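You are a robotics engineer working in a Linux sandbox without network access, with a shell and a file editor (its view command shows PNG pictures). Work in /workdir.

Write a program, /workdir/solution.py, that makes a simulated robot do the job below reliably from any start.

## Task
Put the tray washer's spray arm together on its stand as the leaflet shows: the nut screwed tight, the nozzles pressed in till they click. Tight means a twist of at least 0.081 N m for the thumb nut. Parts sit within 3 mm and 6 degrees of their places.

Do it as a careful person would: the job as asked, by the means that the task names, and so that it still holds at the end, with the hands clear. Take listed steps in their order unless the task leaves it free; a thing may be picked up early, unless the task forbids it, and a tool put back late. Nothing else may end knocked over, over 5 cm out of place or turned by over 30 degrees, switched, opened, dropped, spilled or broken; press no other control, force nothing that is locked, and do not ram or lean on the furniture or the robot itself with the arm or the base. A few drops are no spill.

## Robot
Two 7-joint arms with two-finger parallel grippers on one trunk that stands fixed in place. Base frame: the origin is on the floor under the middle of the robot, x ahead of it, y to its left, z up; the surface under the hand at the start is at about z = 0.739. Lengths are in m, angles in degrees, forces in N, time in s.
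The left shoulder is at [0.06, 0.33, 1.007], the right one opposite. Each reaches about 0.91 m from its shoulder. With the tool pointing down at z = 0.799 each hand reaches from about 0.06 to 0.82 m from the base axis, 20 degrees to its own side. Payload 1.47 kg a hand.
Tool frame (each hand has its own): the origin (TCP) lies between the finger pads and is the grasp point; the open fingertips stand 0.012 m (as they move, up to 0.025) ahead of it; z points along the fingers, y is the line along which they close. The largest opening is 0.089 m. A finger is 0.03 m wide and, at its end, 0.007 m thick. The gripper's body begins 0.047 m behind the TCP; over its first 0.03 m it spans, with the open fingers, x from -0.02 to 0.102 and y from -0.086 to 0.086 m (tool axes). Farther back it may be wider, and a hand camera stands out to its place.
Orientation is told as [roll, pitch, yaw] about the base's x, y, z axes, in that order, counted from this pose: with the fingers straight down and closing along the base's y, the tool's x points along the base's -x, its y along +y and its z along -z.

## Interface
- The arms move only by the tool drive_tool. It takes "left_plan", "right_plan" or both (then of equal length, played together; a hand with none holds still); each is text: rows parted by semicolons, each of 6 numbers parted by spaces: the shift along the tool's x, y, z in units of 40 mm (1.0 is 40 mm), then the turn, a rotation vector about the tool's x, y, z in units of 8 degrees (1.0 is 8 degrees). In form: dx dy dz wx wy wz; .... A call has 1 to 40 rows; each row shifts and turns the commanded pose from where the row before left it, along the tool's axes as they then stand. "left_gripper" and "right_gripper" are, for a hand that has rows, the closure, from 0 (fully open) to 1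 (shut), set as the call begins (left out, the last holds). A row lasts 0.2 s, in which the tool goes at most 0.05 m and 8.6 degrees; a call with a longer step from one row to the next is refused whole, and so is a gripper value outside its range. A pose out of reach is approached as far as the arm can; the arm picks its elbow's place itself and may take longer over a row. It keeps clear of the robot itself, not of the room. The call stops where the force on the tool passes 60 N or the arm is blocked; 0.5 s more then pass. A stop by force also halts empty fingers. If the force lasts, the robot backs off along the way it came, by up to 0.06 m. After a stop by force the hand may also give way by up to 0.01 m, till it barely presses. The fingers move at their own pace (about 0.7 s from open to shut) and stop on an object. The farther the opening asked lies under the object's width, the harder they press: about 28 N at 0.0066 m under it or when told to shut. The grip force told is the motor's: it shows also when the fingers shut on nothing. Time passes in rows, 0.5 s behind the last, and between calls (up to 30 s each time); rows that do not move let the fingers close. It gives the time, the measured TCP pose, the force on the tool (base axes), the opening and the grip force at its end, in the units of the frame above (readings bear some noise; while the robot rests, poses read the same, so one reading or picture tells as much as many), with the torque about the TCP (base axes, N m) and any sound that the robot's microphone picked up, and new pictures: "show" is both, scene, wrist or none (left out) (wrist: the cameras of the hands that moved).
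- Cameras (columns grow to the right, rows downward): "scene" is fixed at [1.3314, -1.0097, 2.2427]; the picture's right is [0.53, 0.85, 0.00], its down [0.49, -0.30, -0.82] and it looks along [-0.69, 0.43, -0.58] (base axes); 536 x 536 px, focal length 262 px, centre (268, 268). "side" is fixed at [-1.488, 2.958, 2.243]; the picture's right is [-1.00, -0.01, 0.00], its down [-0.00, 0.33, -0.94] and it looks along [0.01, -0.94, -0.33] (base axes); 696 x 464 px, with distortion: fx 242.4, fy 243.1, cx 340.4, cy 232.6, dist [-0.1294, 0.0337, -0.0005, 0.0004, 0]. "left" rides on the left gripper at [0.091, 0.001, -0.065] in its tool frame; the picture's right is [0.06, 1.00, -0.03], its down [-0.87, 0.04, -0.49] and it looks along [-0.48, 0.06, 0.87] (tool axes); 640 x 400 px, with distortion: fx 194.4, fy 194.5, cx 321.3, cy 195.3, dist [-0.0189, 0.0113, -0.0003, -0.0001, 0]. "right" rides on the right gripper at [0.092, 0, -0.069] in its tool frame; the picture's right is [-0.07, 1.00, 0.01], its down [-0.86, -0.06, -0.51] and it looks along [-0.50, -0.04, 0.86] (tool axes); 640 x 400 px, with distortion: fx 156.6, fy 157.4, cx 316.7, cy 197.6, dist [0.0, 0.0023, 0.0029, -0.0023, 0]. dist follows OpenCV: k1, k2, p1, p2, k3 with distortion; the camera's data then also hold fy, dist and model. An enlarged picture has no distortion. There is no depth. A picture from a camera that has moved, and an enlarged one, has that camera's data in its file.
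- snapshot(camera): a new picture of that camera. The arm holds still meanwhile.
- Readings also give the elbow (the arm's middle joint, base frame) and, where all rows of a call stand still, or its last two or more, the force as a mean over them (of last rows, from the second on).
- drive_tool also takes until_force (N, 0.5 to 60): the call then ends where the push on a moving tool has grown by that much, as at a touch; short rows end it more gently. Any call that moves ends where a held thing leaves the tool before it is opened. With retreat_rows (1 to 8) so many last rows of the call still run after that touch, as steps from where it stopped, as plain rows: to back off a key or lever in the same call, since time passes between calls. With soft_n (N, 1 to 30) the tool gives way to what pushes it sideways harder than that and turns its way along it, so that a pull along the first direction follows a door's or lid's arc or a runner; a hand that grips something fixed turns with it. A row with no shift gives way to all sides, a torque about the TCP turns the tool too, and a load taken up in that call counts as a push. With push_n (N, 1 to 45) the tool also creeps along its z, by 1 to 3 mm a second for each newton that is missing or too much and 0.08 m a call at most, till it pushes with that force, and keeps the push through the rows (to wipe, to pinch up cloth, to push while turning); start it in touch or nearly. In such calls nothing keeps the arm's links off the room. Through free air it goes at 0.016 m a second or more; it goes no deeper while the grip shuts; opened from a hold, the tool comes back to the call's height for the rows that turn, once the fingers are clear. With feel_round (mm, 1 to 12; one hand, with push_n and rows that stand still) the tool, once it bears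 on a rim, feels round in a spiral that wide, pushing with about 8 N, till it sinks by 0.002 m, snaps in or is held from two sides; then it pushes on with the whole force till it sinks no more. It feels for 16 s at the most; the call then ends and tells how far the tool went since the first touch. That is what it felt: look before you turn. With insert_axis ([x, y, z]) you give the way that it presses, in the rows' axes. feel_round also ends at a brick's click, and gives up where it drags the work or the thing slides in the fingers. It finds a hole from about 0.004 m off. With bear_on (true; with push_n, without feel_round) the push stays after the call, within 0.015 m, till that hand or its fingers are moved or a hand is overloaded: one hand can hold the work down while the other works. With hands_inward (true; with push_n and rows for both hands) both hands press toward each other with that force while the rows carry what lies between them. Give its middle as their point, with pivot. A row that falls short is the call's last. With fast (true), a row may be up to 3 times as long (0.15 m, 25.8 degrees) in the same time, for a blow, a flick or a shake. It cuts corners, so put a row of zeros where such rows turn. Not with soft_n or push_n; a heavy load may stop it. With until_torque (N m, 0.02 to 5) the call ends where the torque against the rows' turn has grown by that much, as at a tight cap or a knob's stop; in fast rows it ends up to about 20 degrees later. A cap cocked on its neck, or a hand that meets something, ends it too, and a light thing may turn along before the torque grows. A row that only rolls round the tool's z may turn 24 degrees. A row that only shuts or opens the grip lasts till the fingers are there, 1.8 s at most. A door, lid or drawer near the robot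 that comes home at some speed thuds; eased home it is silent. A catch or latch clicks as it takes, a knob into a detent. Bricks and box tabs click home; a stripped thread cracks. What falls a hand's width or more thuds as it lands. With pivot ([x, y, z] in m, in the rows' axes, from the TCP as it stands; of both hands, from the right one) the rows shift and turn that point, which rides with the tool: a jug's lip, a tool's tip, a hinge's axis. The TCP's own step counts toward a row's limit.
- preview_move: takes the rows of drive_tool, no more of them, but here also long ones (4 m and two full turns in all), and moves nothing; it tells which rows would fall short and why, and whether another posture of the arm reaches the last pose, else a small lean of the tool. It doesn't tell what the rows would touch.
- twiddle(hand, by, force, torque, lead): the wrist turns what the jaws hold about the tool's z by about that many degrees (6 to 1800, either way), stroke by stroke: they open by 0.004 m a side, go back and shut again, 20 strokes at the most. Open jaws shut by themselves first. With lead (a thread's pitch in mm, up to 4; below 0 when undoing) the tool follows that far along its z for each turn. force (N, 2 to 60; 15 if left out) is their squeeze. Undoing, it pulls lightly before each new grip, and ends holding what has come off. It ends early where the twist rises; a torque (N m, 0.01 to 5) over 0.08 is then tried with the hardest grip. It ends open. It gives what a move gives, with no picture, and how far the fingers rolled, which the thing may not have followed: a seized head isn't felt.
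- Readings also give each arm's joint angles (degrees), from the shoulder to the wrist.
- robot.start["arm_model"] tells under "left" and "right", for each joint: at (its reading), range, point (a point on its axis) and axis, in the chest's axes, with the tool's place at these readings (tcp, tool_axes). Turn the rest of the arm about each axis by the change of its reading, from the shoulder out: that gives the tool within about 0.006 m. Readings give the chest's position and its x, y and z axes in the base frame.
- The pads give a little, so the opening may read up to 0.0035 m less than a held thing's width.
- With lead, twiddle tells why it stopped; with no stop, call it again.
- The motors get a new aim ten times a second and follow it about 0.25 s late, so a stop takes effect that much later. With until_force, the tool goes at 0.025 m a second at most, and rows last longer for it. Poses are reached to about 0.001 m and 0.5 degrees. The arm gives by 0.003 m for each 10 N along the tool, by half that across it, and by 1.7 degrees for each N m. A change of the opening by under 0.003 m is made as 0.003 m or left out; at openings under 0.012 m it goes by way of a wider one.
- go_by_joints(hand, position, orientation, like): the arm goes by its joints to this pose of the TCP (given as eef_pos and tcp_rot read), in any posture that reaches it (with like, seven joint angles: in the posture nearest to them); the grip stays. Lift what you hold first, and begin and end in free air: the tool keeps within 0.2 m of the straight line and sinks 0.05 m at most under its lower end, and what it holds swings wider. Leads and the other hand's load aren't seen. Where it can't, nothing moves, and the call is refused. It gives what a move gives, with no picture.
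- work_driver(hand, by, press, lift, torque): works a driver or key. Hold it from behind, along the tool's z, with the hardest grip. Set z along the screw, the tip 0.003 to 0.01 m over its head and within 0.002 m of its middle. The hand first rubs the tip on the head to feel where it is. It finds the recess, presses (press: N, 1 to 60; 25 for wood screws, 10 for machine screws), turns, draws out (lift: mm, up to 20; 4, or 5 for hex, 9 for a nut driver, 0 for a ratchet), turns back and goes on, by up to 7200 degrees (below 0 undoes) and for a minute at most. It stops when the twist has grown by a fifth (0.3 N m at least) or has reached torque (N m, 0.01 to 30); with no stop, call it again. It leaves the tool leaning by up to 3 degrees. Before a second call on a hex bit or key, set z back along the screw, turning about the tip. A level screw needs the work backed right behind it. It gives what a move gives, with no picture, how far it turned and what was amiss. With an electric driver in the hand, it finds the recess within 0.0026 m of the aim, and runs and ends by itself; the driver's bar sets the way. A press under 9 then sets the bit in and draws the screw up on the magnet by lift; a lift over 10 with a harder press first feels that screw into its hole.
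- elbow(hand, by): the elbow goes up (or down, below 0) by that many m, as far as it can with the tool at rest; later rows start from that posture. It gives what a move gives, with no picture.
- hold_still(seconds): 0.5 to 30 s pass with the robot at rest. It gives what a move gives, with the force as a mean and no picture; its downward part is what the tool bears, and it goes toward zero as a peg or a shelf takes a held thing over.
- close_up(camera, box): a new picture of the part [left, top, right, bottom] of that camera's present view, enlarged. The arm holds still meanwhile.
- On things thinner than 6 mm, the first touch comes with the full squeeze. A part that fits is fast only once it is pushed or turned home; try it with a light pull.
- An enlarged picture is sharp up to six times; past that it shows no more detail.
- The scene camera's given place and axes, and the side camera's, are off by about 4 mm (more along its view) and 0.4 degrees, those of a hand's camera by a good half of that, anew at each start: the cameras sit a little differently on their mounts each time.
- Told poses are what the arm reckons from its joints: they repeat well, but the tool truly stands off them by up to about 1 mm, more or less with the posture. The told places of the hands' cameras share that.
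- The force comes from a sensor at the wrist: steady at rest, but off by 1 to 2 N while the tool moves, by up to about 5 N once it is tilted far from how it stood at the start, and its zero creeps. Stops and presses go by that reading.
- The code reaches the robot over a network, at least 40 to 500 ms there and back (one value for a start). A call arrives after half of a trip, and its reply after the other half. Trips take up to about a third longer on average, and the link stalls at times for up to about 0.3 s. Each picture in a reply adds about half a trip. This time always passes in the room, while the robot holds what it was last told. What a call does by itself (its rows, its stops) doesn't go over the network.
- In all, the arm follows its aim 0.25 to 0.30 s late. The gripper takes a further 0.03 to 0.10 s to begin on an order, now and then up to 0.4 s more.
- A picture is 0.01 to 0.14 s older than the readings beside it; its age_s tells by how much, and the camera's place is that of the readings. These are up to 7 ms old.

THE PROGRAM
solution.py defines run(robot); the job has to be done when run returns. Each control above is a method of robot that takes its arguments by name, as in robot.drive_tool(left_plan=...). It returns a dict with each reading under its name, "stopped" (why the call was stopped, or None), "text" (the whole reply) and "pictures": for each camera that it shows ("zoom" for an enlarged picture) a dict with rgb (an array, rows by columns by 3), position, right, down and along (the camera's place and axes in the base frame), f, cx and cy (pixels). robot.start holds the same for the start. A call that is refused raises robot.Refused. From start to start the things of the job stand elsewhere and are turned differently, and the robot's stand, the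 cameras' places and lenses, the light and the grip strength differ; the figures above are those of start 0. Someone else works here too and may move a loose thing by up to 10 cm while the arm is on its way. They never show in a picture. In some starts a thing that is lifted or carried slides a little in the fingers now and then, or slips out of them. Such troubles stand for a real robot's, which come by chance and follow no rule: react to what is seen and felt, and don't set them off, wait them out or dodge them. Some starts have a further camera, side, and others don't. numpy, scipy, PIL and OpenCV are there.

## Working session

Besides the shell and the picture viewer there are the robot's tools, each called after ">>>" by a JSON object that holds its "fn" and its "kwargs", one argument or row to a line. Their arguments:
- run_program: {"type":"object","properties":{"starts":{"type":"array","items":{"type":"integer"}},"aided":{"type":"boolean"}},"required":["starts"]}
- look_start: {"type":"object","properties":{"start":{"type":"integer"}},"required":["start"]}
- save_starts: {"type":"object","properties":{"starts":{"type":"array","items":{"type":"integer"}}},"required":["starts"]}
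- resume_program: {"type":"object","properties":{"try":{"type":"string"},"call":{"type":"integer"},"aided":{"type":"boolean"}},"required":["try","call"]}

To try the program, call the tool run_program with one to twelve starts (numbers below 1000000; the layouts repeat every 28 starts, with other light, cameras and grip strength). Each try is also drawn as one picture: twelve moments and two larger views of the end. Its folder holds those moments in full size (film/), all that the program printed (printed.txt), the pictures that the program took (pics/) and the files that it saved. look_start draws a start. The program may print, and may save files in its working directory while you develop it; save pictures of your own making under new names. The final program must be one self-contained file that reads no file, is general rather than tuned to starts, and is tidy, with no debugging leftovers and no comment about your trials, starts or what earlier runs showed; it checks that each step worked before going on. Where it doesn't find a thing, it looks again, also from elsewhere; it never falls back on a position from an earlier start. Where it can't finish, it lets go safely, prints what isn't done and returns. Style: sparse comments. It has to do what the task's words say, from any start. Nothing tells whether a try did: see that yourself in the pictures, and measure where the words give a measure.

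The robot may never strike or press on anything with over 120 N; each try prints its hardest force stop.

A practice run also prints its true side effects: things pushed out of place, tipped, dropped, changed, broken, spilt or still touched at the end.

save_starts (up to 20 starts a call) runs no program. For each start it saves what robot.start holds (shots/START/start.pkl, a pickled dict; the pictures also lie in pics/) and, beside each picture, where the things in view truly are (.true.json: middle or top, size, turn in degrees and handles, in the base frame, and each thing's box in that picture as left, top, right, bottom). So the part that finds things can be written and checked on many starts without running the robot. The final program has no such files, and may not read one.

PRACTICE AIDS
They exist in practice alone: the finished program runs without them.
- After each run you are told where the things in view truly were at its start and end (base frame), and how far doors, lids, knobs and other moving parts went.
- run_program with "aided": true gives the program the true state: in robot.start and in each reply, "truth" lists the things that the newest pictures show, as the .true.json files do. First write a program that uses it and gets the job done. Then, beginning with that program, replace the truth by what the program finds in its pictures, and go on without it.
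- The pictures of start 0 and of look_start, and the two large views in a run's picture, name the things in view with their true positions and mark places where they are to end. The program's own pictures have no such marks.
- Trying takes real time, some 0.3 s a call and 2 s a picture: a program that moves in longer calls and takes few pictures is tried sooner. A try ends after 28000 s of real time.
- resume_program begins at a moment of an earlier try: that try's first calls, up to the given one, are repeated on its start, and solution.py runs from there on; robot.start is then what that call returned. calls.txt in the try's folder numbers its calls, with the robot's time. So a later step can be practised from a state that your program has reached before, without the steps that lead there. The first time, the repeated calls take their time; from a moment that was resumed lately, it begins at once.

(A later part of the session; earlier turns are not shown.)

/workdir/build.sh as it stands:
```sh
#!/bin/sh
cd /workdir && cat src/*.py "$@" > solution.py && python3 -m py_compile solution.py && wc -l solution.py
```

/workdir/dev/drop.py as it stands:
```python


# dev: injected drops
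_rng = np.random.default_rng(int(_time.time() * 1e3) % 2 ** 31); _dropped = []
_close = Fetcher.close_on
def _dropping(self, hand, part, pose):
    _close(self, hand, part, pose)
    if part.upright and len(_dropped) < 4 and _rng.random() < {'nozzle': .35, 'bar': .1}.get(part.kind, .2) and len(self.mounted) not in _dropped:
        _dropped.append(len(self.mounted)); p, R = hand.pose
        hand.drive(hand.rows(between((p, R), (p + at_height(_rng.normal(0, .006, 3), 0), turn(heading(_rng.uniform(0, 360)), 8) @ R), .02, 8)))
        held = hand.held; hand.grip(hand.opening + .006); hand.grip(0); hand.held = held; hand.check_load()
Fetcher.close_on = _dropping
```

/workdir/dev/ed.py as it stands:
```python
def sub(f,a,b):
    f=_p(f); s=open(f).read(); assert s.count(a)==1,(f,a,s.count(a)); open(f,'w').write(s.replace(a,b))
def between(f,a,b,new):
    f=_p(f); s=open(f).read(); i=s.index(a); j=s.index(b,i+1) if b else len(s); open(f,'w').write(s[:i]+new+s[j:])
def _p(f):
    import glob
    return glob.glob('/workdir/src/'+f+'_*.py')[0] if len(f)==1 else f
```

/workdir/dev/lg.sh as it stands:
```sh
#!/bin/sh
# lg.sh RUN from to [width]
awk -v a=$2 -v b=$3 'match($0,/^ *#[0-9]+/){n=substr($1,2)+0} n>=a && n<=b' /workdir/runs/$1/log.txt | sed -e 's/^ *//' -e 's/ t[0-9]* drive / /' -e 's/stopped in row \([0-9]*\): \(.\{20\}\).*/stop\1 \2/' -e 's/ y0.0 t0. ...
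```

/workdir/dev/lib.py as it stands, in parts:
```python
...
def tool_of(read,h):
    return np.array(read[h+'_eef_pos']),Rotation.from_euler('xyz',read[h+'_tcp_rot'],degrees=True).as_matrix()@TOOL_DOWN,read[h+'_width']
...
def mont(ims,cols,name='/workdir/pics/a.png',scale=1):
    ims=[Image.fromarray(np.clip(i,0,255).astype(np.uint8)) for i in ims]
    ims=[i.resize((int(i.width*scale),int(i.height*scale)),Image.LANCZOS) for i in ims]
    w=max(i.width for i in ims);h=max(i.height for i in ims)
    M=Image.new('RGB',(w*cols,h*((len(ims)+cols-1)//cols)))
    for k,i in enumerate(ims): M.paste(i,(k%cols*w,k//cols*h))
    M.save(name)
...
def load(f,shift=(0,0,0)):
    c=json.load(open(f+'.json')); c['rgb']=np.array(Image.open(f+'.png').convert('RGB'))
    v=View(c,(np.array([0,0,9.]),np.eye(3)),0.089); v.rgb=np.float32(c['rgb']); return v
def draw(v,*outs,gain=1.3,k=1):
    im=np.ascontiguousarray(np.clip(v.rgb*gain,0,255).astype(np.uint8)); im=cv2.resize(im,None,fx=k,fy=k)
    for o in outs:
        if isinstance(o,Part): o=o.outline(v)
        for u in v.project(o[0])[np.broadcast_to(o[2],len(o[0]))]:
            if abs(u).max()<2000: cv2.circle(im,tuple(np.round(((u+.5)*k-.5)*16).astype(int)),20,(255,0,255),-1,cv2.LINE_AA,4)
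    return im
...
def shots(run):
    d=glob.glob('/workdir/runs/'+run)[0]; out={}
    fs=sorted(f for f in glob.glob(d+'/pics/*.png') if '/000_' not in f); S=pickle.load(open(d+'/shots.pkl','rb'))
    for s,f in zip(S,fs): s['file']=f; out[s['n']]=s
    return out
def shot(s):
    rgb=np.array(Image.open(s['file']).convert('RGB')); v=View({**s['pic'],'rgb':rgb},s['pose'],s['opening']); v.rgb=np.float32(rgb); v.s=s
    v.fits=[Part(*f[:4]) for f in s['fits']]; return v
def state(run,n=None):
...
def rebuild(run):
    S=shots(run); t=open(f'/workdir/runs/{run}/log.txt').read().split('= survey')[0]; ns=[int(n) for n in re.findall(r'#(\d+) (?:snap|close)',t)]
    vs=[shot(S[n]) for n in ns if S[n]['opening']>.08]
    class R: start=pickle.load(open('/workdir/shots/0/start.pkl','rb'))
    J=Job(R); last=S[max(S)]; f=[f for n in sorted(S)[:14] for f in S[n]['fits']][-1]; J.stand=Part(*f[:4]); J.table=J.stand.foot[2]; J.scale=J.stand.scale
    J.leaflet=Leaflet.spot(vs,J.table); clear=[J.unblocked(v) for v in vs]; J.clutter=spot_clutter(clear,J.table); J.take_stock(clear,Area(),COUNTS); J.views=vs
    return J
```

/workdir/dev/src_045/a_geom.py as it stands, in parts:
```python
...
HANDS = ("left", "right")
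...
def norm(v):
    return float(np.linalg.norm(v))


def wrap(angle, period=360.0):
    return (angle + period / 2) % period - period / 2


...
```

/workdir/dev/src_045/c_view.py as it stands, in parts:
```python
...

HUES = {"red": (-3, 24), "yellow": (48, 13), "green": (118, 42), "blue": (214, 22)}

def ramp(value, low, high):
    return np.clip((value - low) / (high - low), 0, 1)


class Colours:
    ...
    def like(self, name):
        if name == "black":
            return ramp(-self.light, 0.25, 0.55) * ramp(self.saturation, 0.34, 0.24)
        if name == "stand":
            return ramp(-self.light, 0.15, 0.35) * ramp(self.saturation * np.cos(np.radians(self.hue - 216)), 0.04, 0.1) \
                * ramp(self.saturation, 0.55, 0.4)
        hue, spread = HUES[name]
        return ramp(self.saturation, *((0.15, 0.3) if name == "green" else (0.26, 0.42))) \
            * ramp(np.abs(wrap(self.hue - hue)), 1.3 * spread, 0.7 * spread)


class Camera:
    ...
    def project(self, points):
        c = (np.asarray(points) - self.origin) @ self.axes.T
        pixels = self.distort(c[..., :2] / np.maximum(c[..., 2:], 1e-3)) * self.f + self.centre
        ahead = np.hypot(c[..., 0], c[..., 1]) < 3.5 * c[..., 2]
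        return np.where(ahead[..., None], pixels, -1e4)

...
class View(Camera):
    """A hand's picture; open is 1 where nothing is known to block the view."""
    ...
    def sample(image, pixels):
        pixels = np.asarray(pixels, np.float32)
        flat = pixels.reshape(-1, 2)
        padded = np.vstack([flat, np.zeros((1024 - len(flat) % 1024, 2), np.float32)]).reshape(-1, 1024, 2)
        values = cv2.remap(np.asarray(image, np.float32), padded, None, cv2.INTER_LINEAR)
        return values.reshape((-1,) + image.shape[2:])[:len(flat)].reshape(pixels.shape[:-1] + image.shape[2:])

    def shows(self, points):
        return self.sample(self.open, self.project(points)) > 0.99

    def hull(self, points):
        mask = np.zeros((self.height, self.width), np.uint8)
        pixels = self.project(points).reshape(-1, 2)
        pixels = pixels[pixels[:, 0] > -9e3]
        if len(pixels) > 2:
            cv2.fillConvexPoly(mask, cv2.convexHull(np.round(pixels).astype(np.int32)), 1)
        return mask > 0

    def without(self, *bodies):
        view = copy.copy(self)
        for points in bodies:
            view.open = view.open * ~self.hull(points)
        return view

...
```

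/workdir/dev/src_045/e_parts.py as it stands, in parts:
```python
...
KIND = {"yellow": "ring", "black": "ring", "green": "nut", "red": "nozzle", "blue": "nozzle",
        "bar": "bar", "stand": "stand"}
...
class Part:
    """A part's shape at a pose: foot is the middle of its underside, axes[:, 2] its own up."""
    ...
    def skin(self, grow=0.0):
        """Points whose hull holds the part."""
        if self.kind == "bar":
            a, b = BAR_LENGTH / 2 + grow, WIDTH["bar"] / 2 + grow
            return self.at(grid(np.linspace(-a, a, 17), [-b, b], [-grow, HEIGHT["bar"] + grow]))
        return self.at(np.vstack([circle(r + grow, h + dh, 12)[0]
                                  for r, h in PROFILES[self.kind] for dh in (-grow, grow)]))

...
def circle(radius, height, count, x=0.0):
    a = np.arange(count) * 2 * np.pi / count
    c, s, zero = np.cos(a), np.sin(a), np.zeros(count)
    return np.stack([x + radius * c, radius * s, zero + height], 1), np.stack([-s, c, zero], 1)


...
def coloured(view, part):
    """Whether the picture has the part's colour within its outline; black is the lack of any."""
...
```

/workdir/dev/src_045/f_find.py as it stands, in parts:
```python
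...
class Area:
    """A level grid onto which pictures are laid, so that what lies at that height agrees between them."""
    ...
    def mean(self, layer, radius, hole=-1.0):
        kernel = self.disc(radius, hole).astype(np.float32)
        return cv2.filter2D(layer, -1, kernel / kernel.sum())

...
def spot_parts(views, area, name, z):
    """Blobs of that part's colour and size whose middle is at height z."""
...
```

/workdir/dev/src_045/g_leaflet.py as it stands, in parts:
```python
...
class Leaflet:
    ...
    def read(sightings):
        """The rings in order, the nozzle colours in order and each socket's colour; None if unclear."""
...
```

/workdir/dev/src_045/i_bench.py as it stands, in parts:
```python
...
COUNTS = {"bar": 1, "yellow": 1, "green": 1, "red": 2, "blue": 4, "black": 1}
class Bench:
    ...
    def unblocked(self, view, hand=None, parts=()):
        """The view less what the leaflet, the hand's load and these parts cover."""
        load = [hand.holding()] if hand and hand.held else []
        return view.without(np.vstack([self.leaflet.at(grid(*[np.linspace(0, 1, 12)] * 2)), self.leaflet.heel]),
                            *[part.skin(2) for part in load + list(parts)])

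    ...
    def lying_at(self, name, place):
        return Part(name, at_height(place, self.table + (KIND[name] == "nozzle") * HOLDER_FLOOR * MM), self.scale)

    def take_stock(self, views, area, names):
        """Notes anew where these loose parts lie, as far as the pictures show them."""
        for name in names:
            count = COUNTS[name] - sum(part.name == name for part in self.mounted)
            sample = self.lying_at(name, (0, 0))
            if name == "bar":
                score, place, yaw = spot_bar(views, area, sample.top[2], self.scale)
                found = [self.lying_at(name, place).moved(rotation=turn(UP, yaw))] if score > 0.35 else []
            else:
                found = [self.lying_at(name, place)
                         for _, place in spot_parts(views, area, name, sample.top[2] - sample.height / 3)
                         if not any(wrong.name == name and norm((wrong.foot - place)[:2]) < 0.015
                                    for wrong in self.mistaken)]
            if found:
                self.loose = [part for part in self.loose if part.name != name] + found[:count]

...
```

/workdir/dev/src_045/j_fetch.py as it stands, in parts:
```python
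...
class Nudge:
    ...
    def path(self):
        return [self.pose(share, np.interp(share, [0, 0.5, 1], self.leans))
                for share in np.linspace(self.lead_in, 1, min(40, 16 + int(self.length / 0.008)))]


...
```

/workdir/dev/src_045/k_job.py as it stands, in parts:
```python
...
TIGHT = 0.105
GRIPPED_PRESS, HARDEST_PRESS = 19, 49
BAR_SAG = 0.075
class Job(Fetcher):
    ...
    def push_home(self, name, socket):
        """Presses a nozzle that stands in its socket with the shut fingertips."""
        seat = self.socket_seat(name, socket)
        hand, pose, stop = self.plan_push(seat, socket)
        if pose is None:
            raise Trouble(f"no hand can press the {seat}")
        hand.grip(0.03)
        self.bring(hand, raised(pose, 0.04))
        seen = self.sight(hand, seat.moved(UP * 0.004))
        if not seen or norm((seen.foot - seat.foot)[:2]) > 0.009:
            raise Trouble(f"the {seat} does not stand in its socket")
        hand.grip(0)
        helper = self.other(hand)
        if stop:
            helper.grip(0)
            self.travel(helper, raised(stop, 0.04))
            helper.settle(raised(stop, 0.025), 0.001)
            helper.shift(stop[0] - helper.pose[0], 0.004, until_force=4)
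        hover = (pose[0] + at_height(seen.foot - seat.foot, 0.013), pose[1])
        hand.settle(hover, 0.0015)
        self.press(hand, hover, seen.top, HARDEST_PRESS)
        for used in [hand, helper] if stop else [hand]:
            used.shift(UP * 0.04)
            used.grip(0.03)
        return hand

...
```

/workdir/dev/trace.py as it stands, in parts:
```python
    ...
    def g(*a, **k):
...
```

```bash
cd /workdir && cat > /tmp/t.py <<'EOF'
exec(open('/workdir/dev/lib.py').read())
S=shots('046_start60'); J=state('046_start60',698); v=shot(S[639]); w=v.without(*[t.skin(2) for t in J.mounted if t.name=='red'])
p=v.fits[0]; ins=w.hull(p.skin())&(w.open>0)
print(ins.sum(),{n:round(float(w.colours.like(n)[ins].mean()),2) for n in HUES},np.median(w.colours.hue[ins]),np.median(w.colours.saturation[ins]),coloured(w,p))
mont([draw(v,p),np.dstack([w.open*255,w.colours.like('red')*255,w.open*0])],2,scale=.8)
EOF
python3 /tmp/t.py
```

```text
6970 {'red': 0.17, 'yellow': 0.0, 'green': 0.0, 'blue': 0.0} 26.581284 1.4488399 False
```

View /workdir/pics/a.png

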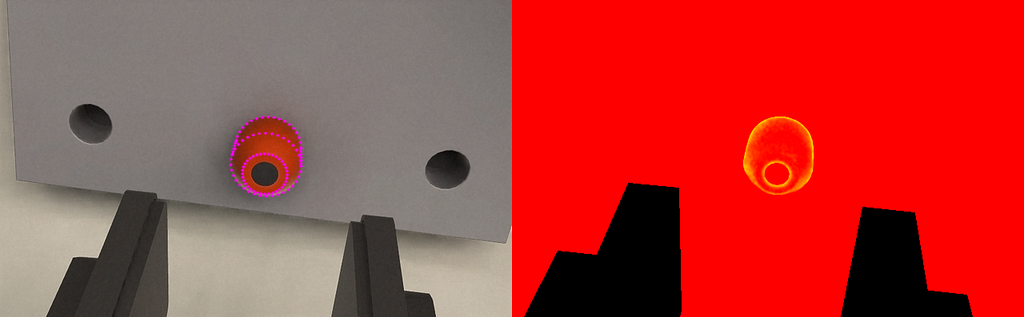

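```bash
cd /workdir && cat > dev/hue.py <<'EOF'
exec(open('/workdir/dev/lib.py').read())
import os,multiprocessing as mp
NM={'yellow':'yellow bearing ring','black':'black bearing ring','green':'thumb nut','red':'red nozzle','blue':'blue nozzle','stand':'spindle stand'}
def one(d):
    out=[]
    try: S=shots(os.path.basename(d))
    except Exception: return out
    for n,s in S.items():
        if not s['fits']: continue
        f=max(s['fits'],key=lambda f:f[4])
        if f[0] not in NM or f[4]<.4: continue
        p=Part(*f[:4])
        if not any(norm(p.middle-t['centre'])<.005 for t in s['truth'].get(NM[f[0]],[])): continue
        v=shot(s); ins=v.hull(p.skin())&(v.open>0)
        if ins.sum()<50: continue
        c=v.colours; out.append((int(d.split('start')[1]),f[0],np.median(c.hue[ins]%360 if f[0] in('blue','stand') else c.hue[ins]),np.median(c.saturation[ins]),np.median(c.light[ins]),c.like(f[0])[ins].mean(),max(c.like(k)[ins].mean() for k in HUES if k!=f[0])))
    return out
ds={d.split('start')[1]:d for d in sorted(glob.glob('/workdir/runs/0[2-9]*')) if os.path.exists(d+'/shots.pkl') and 'explore' in open(d+'/log.txt').read(200)}
R=sum(mp.Pool(4).map(one,ds.values()),[])
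for name in NM:
    r=np.array([(x[0],)+x[2:] for x in R if x[1]==name]); per={int(s):np.median(r[r[:,0]==s,1]) for s in set(r[:,0])}
    print(name,len(per),'hue',np.percentile(r[:,1],[0,2,50,98,100]).round(),'sat',np.percentile(r[:,2],[0,2,50,98,100]).round(2),'light',np.percentile(r[:,3],[0,50,100]).round(2),'own',np.percentile(r[:,4],[0,2,50]).round(2),'other',r[:,5].max().round(2))
    if name in HUES: print('   ',sorted(round(v) for v in per.values()))
EOF
python3 dev/hue.py
```

```text
yellow 31 hue [30. 37. 50. 55. 56.] sat [0.37 0.37 0.97 1.93 2.17] light [-0.98 -0.63 -0.08] own [0.27 0.56 0.91] other 0.01
    [31, 41, 42, 43, 43, 43, 44, 45, 45, 48, 48, 49, 49, 49, 49, 49, 49, 50, 50, 51, 51, 51, 51, 51, 51, 51, 52, 52, 52, 52, 55]
black 31 hue [-151. -148. -122.   76.  101.] sat [0.02 0.02 0.05 0.14 0.18] light [-1.88 -1.21 -0.64] own [0.7  0.75 0.97] other 0.07
green 31 hue [-127.   43.  132.  149.  150.] sat [0.02 0.37 0.68 1.03 1.08] light [-1.78 -0.69 -0.26] own [0.   0.35 0.65] other 0.7
    [-47, 120, 120, 121, 122, 123, 123, 124, 124, 125, 126, 126, 128, 129, 130, 131, 131, 133, 135, 136, 136, 136, 138, 143, 143, 143, 144, 146, 146, 146, 149]
red 27 hue [-149. -125.   -2.   25.   27.] sat [0.01 0.05 0.85 1.38 1.49] light [-1.95 -1.1  -0.04] own [0.   0.   0.84] other 0.84
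    [-66, -13, -13, -13, -12, -11, -10, -10, -10, -8, -8, -8, -5, -4, -2, -1, 0, 1, 2, 2, 3, 7, 9, 12, 13, 15, 25]
blue 29 hue [ 93. 201. 212. 225. 233.] sat [0.03 0.07 0.69 1.16 1.31] light [-1.91 -0.88  0.01] own [0.   0.01 0.89] other 0.59
    [202, 204, 205, 206, 207, 208, 209, 209, 209, 209, 210, 210, 210, 210, 211, 212, 213, 213, 213, 214, 215, 216, 216, 218, 218, 219, 220, 220, 221]
stand 31 hue [ 60. 199. 213. 230. 246.] sat [0.01 0.03 0.22 0.3  0.3 ] light [-1.42 -0.75 -0.03] own [0.   0.2  0.72] other 0.27
```

```bash
cd /workdir && python3 - <<'EOF'
exec(open('/workdir/dev/ed.py').read())
sub('c','HUES = {"red": (-3, 24), "yellow": (48, 13), "green": (118, 42), "blue": (214, 22)}','HUES = {"red": (-6, 38), "yellow": (51, 26), "green": (130, 46), "blue": (216, 33)}')
sub('c','ramp(np.abs(wrap(self.hue - hue)), 1.3 * spread, 0.7 * spread)','ramp(np.abs(wrap(self.hue - hue)), spread + 12, spread - 12)')
EOF
python3 -c "
ok=[n for n in range(1008,1092) if n%28 not in (2,5,9,13,15,20,23,26)]; print(ok[:20]);print(ok[20:40]);print(ok[40:])"
```

```text
[1008, 1009, 1011, 1012, 1014, 1015, 1016, 1018, 1019, 1020, 1022, 1024, 1025, 1026, 1027, 1029, 1030, 1032, 1033, 1035]
[1036, 1037, 1039, 1040, 1042, 1043, 1044, 1046, 1047, 1048, 1050, 1052, 1053, 1054, 1055, 1057, 1058, 1060, 1061, 1063]
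[1064, 1065, 1067, 1068, 1070, 1071, 1072, 1074, 1075, 1076, 1078, 1080, 1081, 1082, 1083, 1085, 1086, 1088, 1089, 1091]
```

>>> {"fn": "save_starts", "kwargs": {
  "starts": [1008,1009,1011,1012,1014,1015,1016,1018,1019,1020,1022,1024,1025,1026,1027,1029,1030,1032,1033,1035]
}}

```text
shots/1008: start.pkl, pics/000_scene.true.json, pics/000_right.true.json, pics/000_left.true.json, pics/000_side.true.json
shots/1009: start.pkl, pics/000_scene.true.json, pics/000_right.true.json, pics/000_left.true.json, pics/000_side.true.json
shots/1011: start.pkl, pics/000_scene.true.json, pics/000_right.true.json, pics/000_left.true.json, pics/000_side.true.json
shots/1012: start.pkl, pics/000_scene.true.json, pics/000_right.true.json, pics/000_left.true.json, pics/000_side.true.json
shots/1014: start.pkl, pics/000_scene.true.json, pics/000_right.true.json, pics/000_left.true.json, pics/000_side.true.json
shots/1015: start.pkl, pics/000_scene.true.json, pics/000_right.true.json, pics/000_left.true.json
shots/1016: start.pkl, pics/000_scene.true.json, pics/000_right.true.json, pics/000_left.true.json, pics/000_side.true.json
shots/1018: start.pkl, pics/000_scene.true.json, pics/000_right.true.json, pics/000_left.true.json, pics/000_side.true.json
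shots/1019: start.pkl, pics/000_scene.true.json, pics/000_right.true.json, pics/000_left.true.json
shots/1020: start.pkl, pics/000_scene.true.json, pics/000_right.true.json, pics/000_left.true.json, pics/000_side.true.json
shots/1022: start.pkl, pics/000_scene.true.json, pics/000_right.true.json, pics/000_left.true.json, pics/000_side.true.json
shots/1024: start.pkl, pics/000_scene.true.json, pics/000_right.true.json, pics/000_left.true.json, pics/000_side.true.json
shots/1025: start.pkl, pics/000_scene.true.json, pics/000_right.true.json, pics/000_left.true.json, pics/000_side.true.json
shots/1026: start.pkl, pics/000_scene.true.json, pics/000_right.true.json, pics/000_left.true.json
shots/1027: start.pkl, pics/000_scene.true.json, pics/000_right.true.json, pics/000_left.true.json, pics/000_side.true.json
shots/1029: start.pkl, pics/000_scene.true.json, pics/000_right.true.json, pics/000_left.true.json, pics/000_side.true.json
shots/1030: start.pkl, pics/000_scene.true.json, pics/000_right.true.json, pics/000_left.true.json, pics/000_side.true.json
shots/1032: start.pkl, pics/000_scene.true.json, pics/000_right.true.json, pics/000_left.true.json, pics/000_side.true.json
start 1033: the simulator could not run this start; take another
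shots/1035: start.pkl, pics/000_scene.true.json, pics/000_right.true.json, pics/000_left.true.json, pics/000_side.true.json
```

>>> {"fn": "save_starts", "kwargs": {
  "starts": [1036,1037,1039,1040,1042,1043,1044,1046,1047,1048,1050,1052,1053,1054,1055,1057,1058,1060,1061,1063]
}}

```text
shots/1036: start.pkl, pics/000_scene.true.json, pics/000_right.true.json, pics/000_left.true.json, pics/000_side.true.json
shots/1037: start.pkl, pics/000_scene.true.json, pics/000_right.true.json, pics/000_left.true.json, pics/000_side.true.json
shots/1039: start.pkl, pics/000_scene.true.json, pics/000_right.true.json, pics/000_left.true.json, pics/000_side.true.json
shots/1040: start.pkl, pics/000_scene.true.json, pics/000_right.true.json, pics/000_left.true.json, pics/000_side.true.json
shots/1042: start.pkl, pics/000_scene.true.json, pics/000_right.true.json, pics/000_left.true.json
shots/1043: start.pkl, pics/000_scene.true.json, pics/000_right.true.json, pics/000_left.true.json, pics/000_side.true.json
shots/1044: start.pkl, pics/000_scene.true.json, pics/000_right.true.json, pics/000_left.true.json, pics/000_side.true.json
shots/1046: start.pkl, pics/000_scene.true.json, pics/000_right.true.json, pics/000_left.true.json
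shots/1047: start.pkl, pics/000_scene.true.json, pics/000_right.true.json, pics/000_left.true.json, pics/000_side.true.json
shots/1048: start.pkl, pics/000_scene.true.json, pics/000_right.true.json, pics/000_left.true.json, pics/000_side.true.json
shots/1050: start.pkl, pics/000_scene.true.json, pics/000_right.true.json, pics/000_left.true.json, pics/000_side.true.json
shots/1052: start.pkl, pics/000_scene.true.json, pics/000_right.true.json, pics/000_left.true.json, pics/000_side.true.json
shots/1053: start.pkl, pics/000_scene.true.json, pics/000_right.true.json, pics/000_left.true.json, pics/000_side.true.json
shots/1054: start.pkl, pics/000_scene.true.json, pics/000_right.true.json, pics/000_left.true.json
shots/1055: start.pkl, pics/000_scene.true.json, pics/000_right.true.json, pics/000_left.true.json, pics/000_side.true.json
shots/1057: start.pkl, pics/000_scene.true.json, pics/000_right.true.json, pics/000_left.true.json, pics/000_side.true.json
shots/1058: start.pkl, pics/000_scene.true.json, pics/000_right.true.json, pics/000_left.true.json
shots/1060: start.pkl, pics/000_scene.true.json, pics/000_right.true.json, pics/000_left.true.json
start 1061: the simulator could not run this start; take another
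shots/1063: start.pkl, pics/000_scene.true.json, pics/000_right.true.json, pics/000_left.true.json, pics/000_side.true.json
```

>>> {"fn": "save_starts", "kwargs": {
  "starts": [1064,1065,1067,1080,1091,1092,1093,1095,1108,1119,1120,1121,1123,1136,1147,1148,1149,1151,1164,1175]
}}

```text
shots/1064: start.pkl, pics/000_scene.true.json, pics/000_right.true.json, pics/000_left.true.json, pics/000_side.true.json
shots/1065: start.pkl, pics/000_scene.true.json, pics/000_right.true.json, pics/000_left.true.json, pics/000_side.true.json
shots/1067: start.pkl, pics/000_scene.true.json, pics/000_right.true.json, pics/000_left.true.json
shots/1080: start.pkl, pics/000_scene.true.json, pics/000_right.true.json, pics/000_left.true.json, pics/000_side.true.json
shots/1091: start.pkl, pics/000_scene.true.json, pics/000_right.true.json, pics/000_left.true.json, pics/000_side.true.json
shots/1092: start.pkl, pics/000_scene.true.json, pics/000_right.true.json, pics/000_left.true.json, pics/000_side.true.json
shots/1093: start.pkl, pics/000_scene.true.json, pics/000_right.true.json, pics/000_left.true.json, pics/000_side.true.json
shots/1095: start.pkl, pics/000_scene.true.json, pics/000_right.true.json, pics/000_left.true.json
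shots/1108: start.pkl, pics/000_scene.true.json, pics/000_right.true.json, pics/000_left.true.json, pics/000_side.true.json
shots/1119: start.pkl, pics/000_scene.true.json, pics/000_right.true.json, pics/000_left.true.json, pics/000_side.true.json
shots/1120: start.pkl, pics/000_scene.true.json, pics/000_right.true.json, pics/000_left.true.json, pics/000_side.true.json
shots/1121: start.pkl, pics/000_scene.true.json, pics/000_right.true.json, pics/000_left.true.json
shots/1123: start.pkl, pics/000_scene.true.json, pics/000_right.true.json, pics/000_left.true.json, pics/000_side.true.json
shots/1136: start.pkl, pics/000_scene.true.json, pics/000_right.true.json, pics/000_left.true.json
shots/1147: start.pkl, pics/000_scene.true.json, pics/000_right.true.json, pics/000_left.true.json, pics/000_side.true.json
shots/1148: start.pkl, pics/000_scene.true.json, pics/000_right.true.json, pics/000_left.true.json, pics/000_side.true.json
shots/1149: start.pkl, pics/000_scene.true.json, pics/000_right.true.json, pics/000_left.true.json, pics/000_side.true.json
shots/1151: start.pkl, pics/000_scene.true.json, pics/000_right.true.json, pics/000_left.true.json, pics/000_side.true.json
shots/1164: start.pkl, pics/000_scene.true.json, pics/000_right.true.json, pics/000_left.true.json, pics/000_side.true.json
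shots/1175: start.pkl, pics/000_scene.true.json, pics/000_right.true.json, pics/000_left.true.json
```

```bash
cd /workdir && cat > dev/hue2.py <<'EOF'
exec(open('/workdir/dev/lib.py').read())
NM={'yellow bearing ring':'yellow','black bearing ring':'black','thumb nut':'green','red nozzle':'red','blue nozzle':'blue','spindle stand':'stand'}
R={}
for d in sorted(glob.glob('/workdir/shots/1???')):
    try: st=pickle.load(open(d+'/start.pkl','rb'))
    except Exception: continue
    for h in HANDS:
        t=tool_of(st,h); v=View(st['pictures'][h],t[:2],t[2]); T=json.load(open(f'{d}/pics/000_{h}.true.json')); T=T if isinstance(T,list) else T.get('things') or list(T.values())[0]
        for t in T:
            n=NM.get(t['name'])
            if not n: continue
            c=np.array(t['centre']); k=KIND[n]
            pts=c+{'ring':circle(.012,.005,16)[0],'nut':circle(.0115,.004,16)[0],'nozzle':circle(.005,.002,16)[0],'stand':circle(.065,-.038,32)[0]}[k]
            if v.shows(pts).mean()<.9: continue
            u=np.rint(v.project(pts)).astype(int).clip(0,[639,399]); C=v.colours; g=lambda a:a[u[:,1],u[:,0]]
            i=np.argsort(-g(C.saturation))[:6] if n in HUES else np.argsort(g(C.light))[:len(u)*2//3]
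            R.setdefault(n,{}).setdefault(int(d[-4:]),[]).append((np.median(g(C.hue)[i]%360 if n in('blue','stand') else g(C.hue)[i]),np.median(g(C.saturation)[i]),np.median(g(C.light)[i]),g(C.like(n))[i].mean()))
for n,D in R.items():
    best={s:max(r,key=lambda x:x[1] if n in HUES else -x[2]) for s,r in D.items()}; a=np.array(list(best.values()))
    print(n,len(a),'hue',np.percentile(a[:,0],[0,5,50,95,100]).round(),'sat',np.percentile(a[:,1],[0,5,50,95,100]).round(2),'light',np.percentile(a[:,2],[0,50,95,100]).round(2),'weak',{s:np.round(b,2).tolist() for s,b in best.items() if b[3]<.7})
EOF
python3 dev/hue2.py
```

```text
stand 57 hue [203. 206. 216. 222. 226.] sat [0.13 0.14 0.2  0.27 0.3 ] light [-1.1  -0.8  -0.39 -0.37] weak {}
black 57 hue [-158. -150. -125.   13.  106.] sat [0.01 0.02 0.04 0.07 0.07] light [-1.71 -1.14 -0.44 -0.37] weak {1018: [-98.54000091552734, 0.029999999329447746, -0.4300000071525574, 0.5600000023841858], 1019: [-127.79000091552734, 0.05000000074505806, -0.44999998807907104, 0.6899999976158142], 1025: [-120.51000213623047, 0.05999999865889549, -0.3700000047683716, 0.4699999988079071], 1027: [-104.80000305175781, 0.029999999329447746, -0.38999998569488525, 0.5299999713897705], 1055: [-134.2100067138672, 0.05000000074505806, -0.5, 0.6800000071525574]}
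yellow 58 hue [39. 39. 48. 53. 53.] sat [0.34 0.4  0.82 1.31 1.51] light [-1.14 -0.55 -0.1   0.12] weak {1032: [48.41999816894531, 0.3700000047683716, -0.12999999523162842, 0.6899999976158142], 1047: [38.810001373291016, 0.3400000035762787, -0.1599999964237213, 0.5899999737739563], 1057: [45.16999816894531, 0.4000000059604645, -0.4300000071525574, 0.6200000047683716]}
red 58 hue [-22. -19.   1.  20.  23.] sat [0.57 0.76 1.06 1.37 1.48] light [-1.62 -1.16 -0.86 -0.74] weak {}
blue 58 hue [200. 202. 210. 218. 220.] sat [0.59 0.68 0.92 1.13 1.18] light [-1.5  -1.01 -0.68 -0.58] weak {}
green 57 hue [ 59.  80. 113. 136. 145.] sat [0.27 0.33 0.49 0.67 0.75] light [-1.27 -0.92 -0.46 -0.26] weak {1009: [117.05000305175781, 0.41999998688697815, -1.1100000143051147, 0.6899999976158142], 1012: [103.13999938964844, 0.46000000834465027, -0.9900000095367432, 0.6899999976158142], 1014: [76.08999633789062, 0.5, -0.4099999964237213, 0.20000000298023224], 1015: [121.44000244140625, 0.5400000214576721, -1.190000057220459, 0.6700000166893005], 1022: [80.69000244140625, 0.5600000023841858, -0.6700000166893005, 0.4699999988079071], 1024: [80.81999969482422, 0.4000000059604645, -0.5400000214576721, 0.30000001192092896], 1025: [82.33999633789062, 0.3199999928474426, -0.4699999988079071, 0.4399999976158142], 1026: [136.77999877929688, 0.49000000953674316, -1.100000023841858, 0.6700000166893005], 1032: [59.02000045776367, 0.550000011920929, -0.3799999952316284, 0.33000001311302185], 1042: [133.88999938964844, 0.5799999833106995, -1.2699999809265137, 0.6700000166893005], 1046: [109.86000061035156, 0.41999998688697815, -0.6600000262260437, 0.6700000166893005], 1048: [131.39999389648438, 0.5799999833106995, -0.9399999976158142, 0.6800000071525574], 1050: [113.13999938964844, 0.4300000071525574, -1.090000033378601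, 0.6700000166893005], 1053: [71.30999755859375, 0.4300000071525574, -0.5600000023841858, 0.20000000298023224], 1054: [96.01000213623047, 0.27000001072883606, -0.25999999046325684, 0.550000011920929], 1058: [98.27999877929688, 0.3400000035762787, -0.6299999952316284, 0.5], 1060: [94.79000091552734, 0.699999988079071, -1.1200000047683716, 0.5], 1063: [92.75, 0.550000011920929, -0.8600000143051147, 0.6700000166893005], 1064: [115.0999984741211, 0.3400000035762787, -0.8100000023841858, 0.6700000166893005], 1108: [106.55999755859375, 0.6600000262260437, -1.059999942779541, 0.6700000166893005], 1164: [111.76000213623047, 0.5799999833106995, -0.8899999856948853, 0.6700000166893005]}
```

```bash
cd /workdir && sed -i 's/"green": (130, 46)/"green": (124, 49)/' src/c_view.py && cat > dev/sv.py <<'EOF'
exec(open('/workdir/dev/lib.py').read())
import os,multiprocessing as mp
NM={'yellow':'yellow bearing ring','black':'black bearing ring','green':'thumb nut','red':'red nozzle','blue':'blue nozzle'}
def one(d):
    cv2.setNumThreads(1); run=os.path.basename(d); out=[]
    try: J=rebuild(run)
    except Exception as e: return out
    S=shots(run); T={}
    for n in sorted(S)[:12]:
        for k,ts in S[n]['truth'].items(): T.setdefault(k,[]).extend(t['centre'] for t in ts)
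    clear=[J.unblocked(v) for v in J.views]
    for name in NM:
        s=J.lying_at(name,(0,0)); c=spot_parts(clear,Area(),name,s.top[2]-s.height/3)
        ok=[any(norm((p-t)[:2])<.015 for t in T.get(NM[name],[])) for _,p in c]
        tr=[q for (q,_),o in zip(c,ok) if o]+[0]*4; fa=[q for (q,_),o in zip(c,ok) if not o]+[0]
        out.append((int(d.split('start')[1]),name,tr[COUNTS[name]-1],fa[0]))
    return out
ds={d.split('start')[1]:d for d in sorted(glob.glob('/workdir/runs/0[3-9]*')) if os.path.exists(d+'/shots.pkl') and 'explore' in open(d+'/log.txt').read(200)}
R=sum(mp.Pool(4).map(one,ds.values()),[])
for name in NM:
    r=sorted([x for x in R if x[1]==name],key=lambda x:x[2]-max(x[3],.2)); print(name,len(r),'median %.2f'%np.median([x[2] for x in r]),' '.join('%d:%.2f/%.2f'%(x[0],x[2],x[3]) for x in r[:6]))
EOF
time OMP_NUM_THREADS=1 python3 dev/sv.py
```

```text
yellow 31 median 0.92 70:0.92/0.48 17:0.91/0.46 21:0.84/0.39 39:0.88/0.41 24:0.82/0.34 67:0.88/0.34
black 31 median 0.95 19:0.91/0.59 7:0.95/0.62 67:0.88/0.55 63:0.95/0.60 10:0.91/0.56 8:0.93/0.57
green 31 median 0.57 17:0.44/0.00 70:0.46/0.00 64:0.49/0.00 18:0.50/0.00 19:0.51/0.00 10:0.51/0.00
red 31 median 0.85 17:0.71/0.53 8:0.86/0.52 63:0.82/0.47 21:0.68/0.32 4:0.83/0.43 59:0.92/0.50
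blue 31 median 0.84 21:0.56/0.00 17:0.67/0.00 67:0.68/0.00 19:0.74/0.00 70:0.75/0.00 10:0.75/0.00
real	0m58.287s
user	1m52.747s
sys	0m2.056s
```

```bash
cd /workdir && cat dev/pz.py | head -30; python3 dev/pz.py 046_start60 | cut -c1-260
```

```text
import re,sys
for run in sys.argv[1:]:
    t=open(f'/workdir/runs/{run}/log.txt').read(); print(run)
    for blk in t.split('> press_in')[1:]:
        line=blk.split('\n')[0].split()[1]
        for b in blk.split('> press ')[1:]:
            hd=b.split('\n')[0]; b,rest=b.split('= press')[:2] if '= press' in b else (b,' x'); tp=None; fm=0; w=0; ev=''
            for m in re.finditer(r'#(\d+) t(\d+).* F\[\S+ \S+ (\S+)\] w(\S+)(.*)',b):
                if tp is None: n=m[1]
                elif int(m[2])-tp>=2: w+=1
                tp=int(m[2]); fm=max(fm,float(m[3]))
                if 'stopped' in m[5]: ev+='!'
                if 'snap' in m[5]: ev+='*'; break
            g=re.search(r'y(\S+) l(\S+)\)',hd)
            line+=f" | #{n} {hd[0]}{'T' if hd.endswith('49') else 'g'} y{g[1]} l{g[2]} F{fm:.0f} w{w}{ev} s{rest.split()[0]}"
        print(' ',line)
046_start60
  -47.7 | #208 lg y-140 l0 F20 w0 s0.0153 | #233 lT y-140 l0 F20 w2* s0.0127
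  47.7 | #271 lg y-143 l-0 F19 w1 s0.0167 | #297 lT y-143 l0 F20 w2* s0.0128
  -95.4 | #334 lg y-139 l-0 F20 w1 s0.0152 | #360 lT y-139 l0 F22 w2* s0.0132
  95.4 | #400 lg y-155 l-10 F20 w1 s0.0101 | #426 lT y160 l-10 F20 w7 s0.0104
  95.4 | #466 lT y-151 l-10 F20 w8 s0.0106
  95.4 | #508 lT y105 l-10 F21 w6* s0.0136
  -143 | #554 lg y-137 l0 F20 w1 s0.0141 | #587 rT y-152 l0 F19 w5* s0.0134
  143
```

```bash
cd /workdir && python3 - <<'EOF'
exec(open('/workdir/dev/ed.py').read())
sub('i','''                found = [self.lying_at(name, place)
                         for _, place in spot_parts(views, area, name, sample.top[2] - sample.height / 3)
                         if not any(wrong.name == name and norm((wrong.foot - place)[:2]) < 0.015
                                    for wrong in self.mistaken)]
''','''                ruled_out = [part for part in self.mistaken if part.name == name] \\
                    + [part for part in self.loose if part.kind != sample.kind]
                found = [self.lying_at(name, place)
                         for _, place in spot_parts(views, area, name, sample.top[2] - sample.height / 3)
                         if all(norm((part.middle - place)[:2]) > 0.017 for part in ruled_out)]
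''')
EOF
python3 dev/pz.py $(ls runs | grep 046_ | grep -v "t60\|t68") | sed -E 's/#[0-9]+ //g; s/ y-?[0-9]+//g; s/ s0\.[0-9]+//g; s/ F[0-9]+//g' | awk '/^046/{printf "\n%s:",$0;next}{printf " [%s]",$0}' | sed 's/  */ /g; s/ | /,/g' | cut -c1-260; echo; sh dev/lg.sh 046_start60 432 448 110 | grep "^#"
```

```text
046_start56: [ -47.7,lg l-10 w3,lT l-20 w2*] [ 47.7,lg l-10 w2*] [ -95.4,lg l-20 w3*] [ 95.4,rg l-10 w2*] [ -143,rg l-30 w4,rT l-40 w3*] [ 143,rg l-10 w1*]
046_start57: [ -47.7,lg l-10 w4,lT l-10 w4*] [ 47.7,rg l12 w4,lT l0 w3*] [ -95.4,lg l-20 w4,rT l-20 w4*] [ 95.4,rg l-10 w5,lT l0 w5*] [ -143,rg l-20 w5,rT l-20 w4*] [ 143,lg l-10 w4,lT l0 w5*]
046_start59: [ -47.7,rg l12 w1,rT l-10 w3*] [ 47.7,rg l-10 w1,rT l-10 w4*] [ -95.4,rg l12 w1,rT l-10 w7*] [ 95.4,lg l0 w1,lT l0 w4*] [ -143,rg l-10 w1,rT l-20 w4*] [ 143,lg l-10 w1,lT l0 w3*]
046_start62: [ -47.7,lg l0 w1*] [ 47.7,lg l-0 w0*] [ -95.4,rg l-0 w0*] [ 95.4,lg l0 w0*] [ -143,rg l-10 w0*] [ 143,lg l0 w0*]
046_start63: [ -47.7,lg l0 w0*] [ 47.7,lg l0 w0*] [ -95.4,lg l-10 w0*] [ 95.4,lg l0 w0*] [ -143,lg l-10 w0*] [ 143,lg l-0 w0*]
046_start64: [ -47.7,lg l0 w1*] [ 47.7,lg l0 w1*] [ -95.4,lg l0 w1*] [ 95.4,lg l-10 w1*] [ -143,lg l0 w1*] [ 143,lg l-10 w1*]
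046_start66: [ -47.7,lg l0 w0*] [ 47.7,lg l0 w0*] [ -95.4,lg l-10 w0*] [ 95.4,lg l0 w0*] [ -143,lg l-10 w0*] [ 143,lg l-10 w0*]
046_start67: [ -47.7,lg l-0 w0*] [ 47.7,lg l0 w0*] [ -95.4,lg l0 w1*] [ 95.4,lg l0 w0*] [ -143,lg l-0 w5,rT l0 w2*] [ 143,lg l0 w0*]
046_start70: [ -47.7,lg l12 w0*] [ 47.7,lg l0 w0*] [ -95.4,lg l12 w0*] [ 95.4,lg l-10 w1*] [ -143,lg l-20 w1*] [ 143,lg l0 w1*]
046_start72: [ -47.7] [ -47.7,lg l-20 w3,rT l-20 w4*] [ 47.7,lg l-20 w2,lT l-10 w3*] [ -95.4,rg l-20 w1,rT l-30 w3*] [ 95.4,lg l-10 w1,lT l0 w4*] [ -143,rg l-20 w3,rT l-30 w2*] [ 143,lg l-10 w1,lT l0 w5*]

#432 l  p[735.9 57.5 862.9] r[0 10 160] F[-0.5 0.4 7.6] w0.0 T0.0 
#433 l  p[736.4 57.2 862.6] r[-0 10 160] F[0.2 -0.5 10.5] w0.0 T0.05 
#434 l  p[736 57.6 862.4] r[-0 10 160] F[0.3 -0.2 12.3] w0.0 T0.05 
#435 l  p[736 57.4 862] r[-0 10 160] F[0.1 -0.1 15.2] w0.0 T0.04 
#436 l  p[736.3 58.4 861.6] r[0 10 159] F[1.3 -0.5 16.6] w0.0 T0.06 
#437 l  p[736.4 58.5 861.2] r[-0 10 160] F[-0.3 0.3 19.8] w0.0 T0.02 
#438 l  p[737.8 58.9 860.3] r[-0 10 160] F[2.9 0 18.9] w0.0 T0.07 
#439 l  p[738 59.6 860] r[-0 10 160] F[2.1 1 18.1] w0.0 T0.08 
#440 l  p[737.8 59.7 859.9] r[-0 10 160] F[1.9 1.4 19.1] w0.0 T0.07 
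#441 l  p[737.7 59.7 859.8] r[-0 10 160] F[1.9 1.1 19.2] w0.0 T0.07 
#442 l  p[737.7 59.9 859.8] r[-0 10 160] F[1.5 1 19.2] w0.0 T0.08 
#443 l  p[738 59.9 859.7] r[-0 10 160] F[1.9 1.4 18.4] w0.0 T0.07 
#444 l  p[738 60.2 859.5] r[-0 10 160] F[2.1 1.6 18.3] w0.0 T0.05 
#445 l  p[737.6 60.5 859.8] r[-0 10 160] F[2.3 1.8 15] w0.0 T0.05 
#446 l  p[737.2 60.9 860.1] r[-0 10 160] F[2.4 1.6 10.6] w0.0 T0.02 
#447 l  p[737.6 60.4 860.3] r[0 10 160] F[0.4 1.2 8.3] w0.0 T-0.03 
#448 l  p[737.1 59.8 861.1] r[0 10 160] F[1 1.2 5.1] w0.0 T0.02 
```

```bash
cd /workdir && python3 - <<'EOF'
exec(open('/workdir/dev/ed.py').read())
sub('k','GRIPPED_PRESS, HARDEST_PRESS = 19, 49','GRIPPED_PRESS, HARD_PRESS, HARDEST_PRESS = 19, 49, 59')
sub('k','seen.top, HARDEST_PRESS)','seen.top, HARDEST_PRESS if len(self.failed) > 1 else HARD_PRESS)')
EOF
sed -i "s/hd.endswith('49')/hd.endswith(('49','59'))/" dev/pz.py
./build.sh dev/trace.py dev/drop.py
```

```text
2150 solution.py
```

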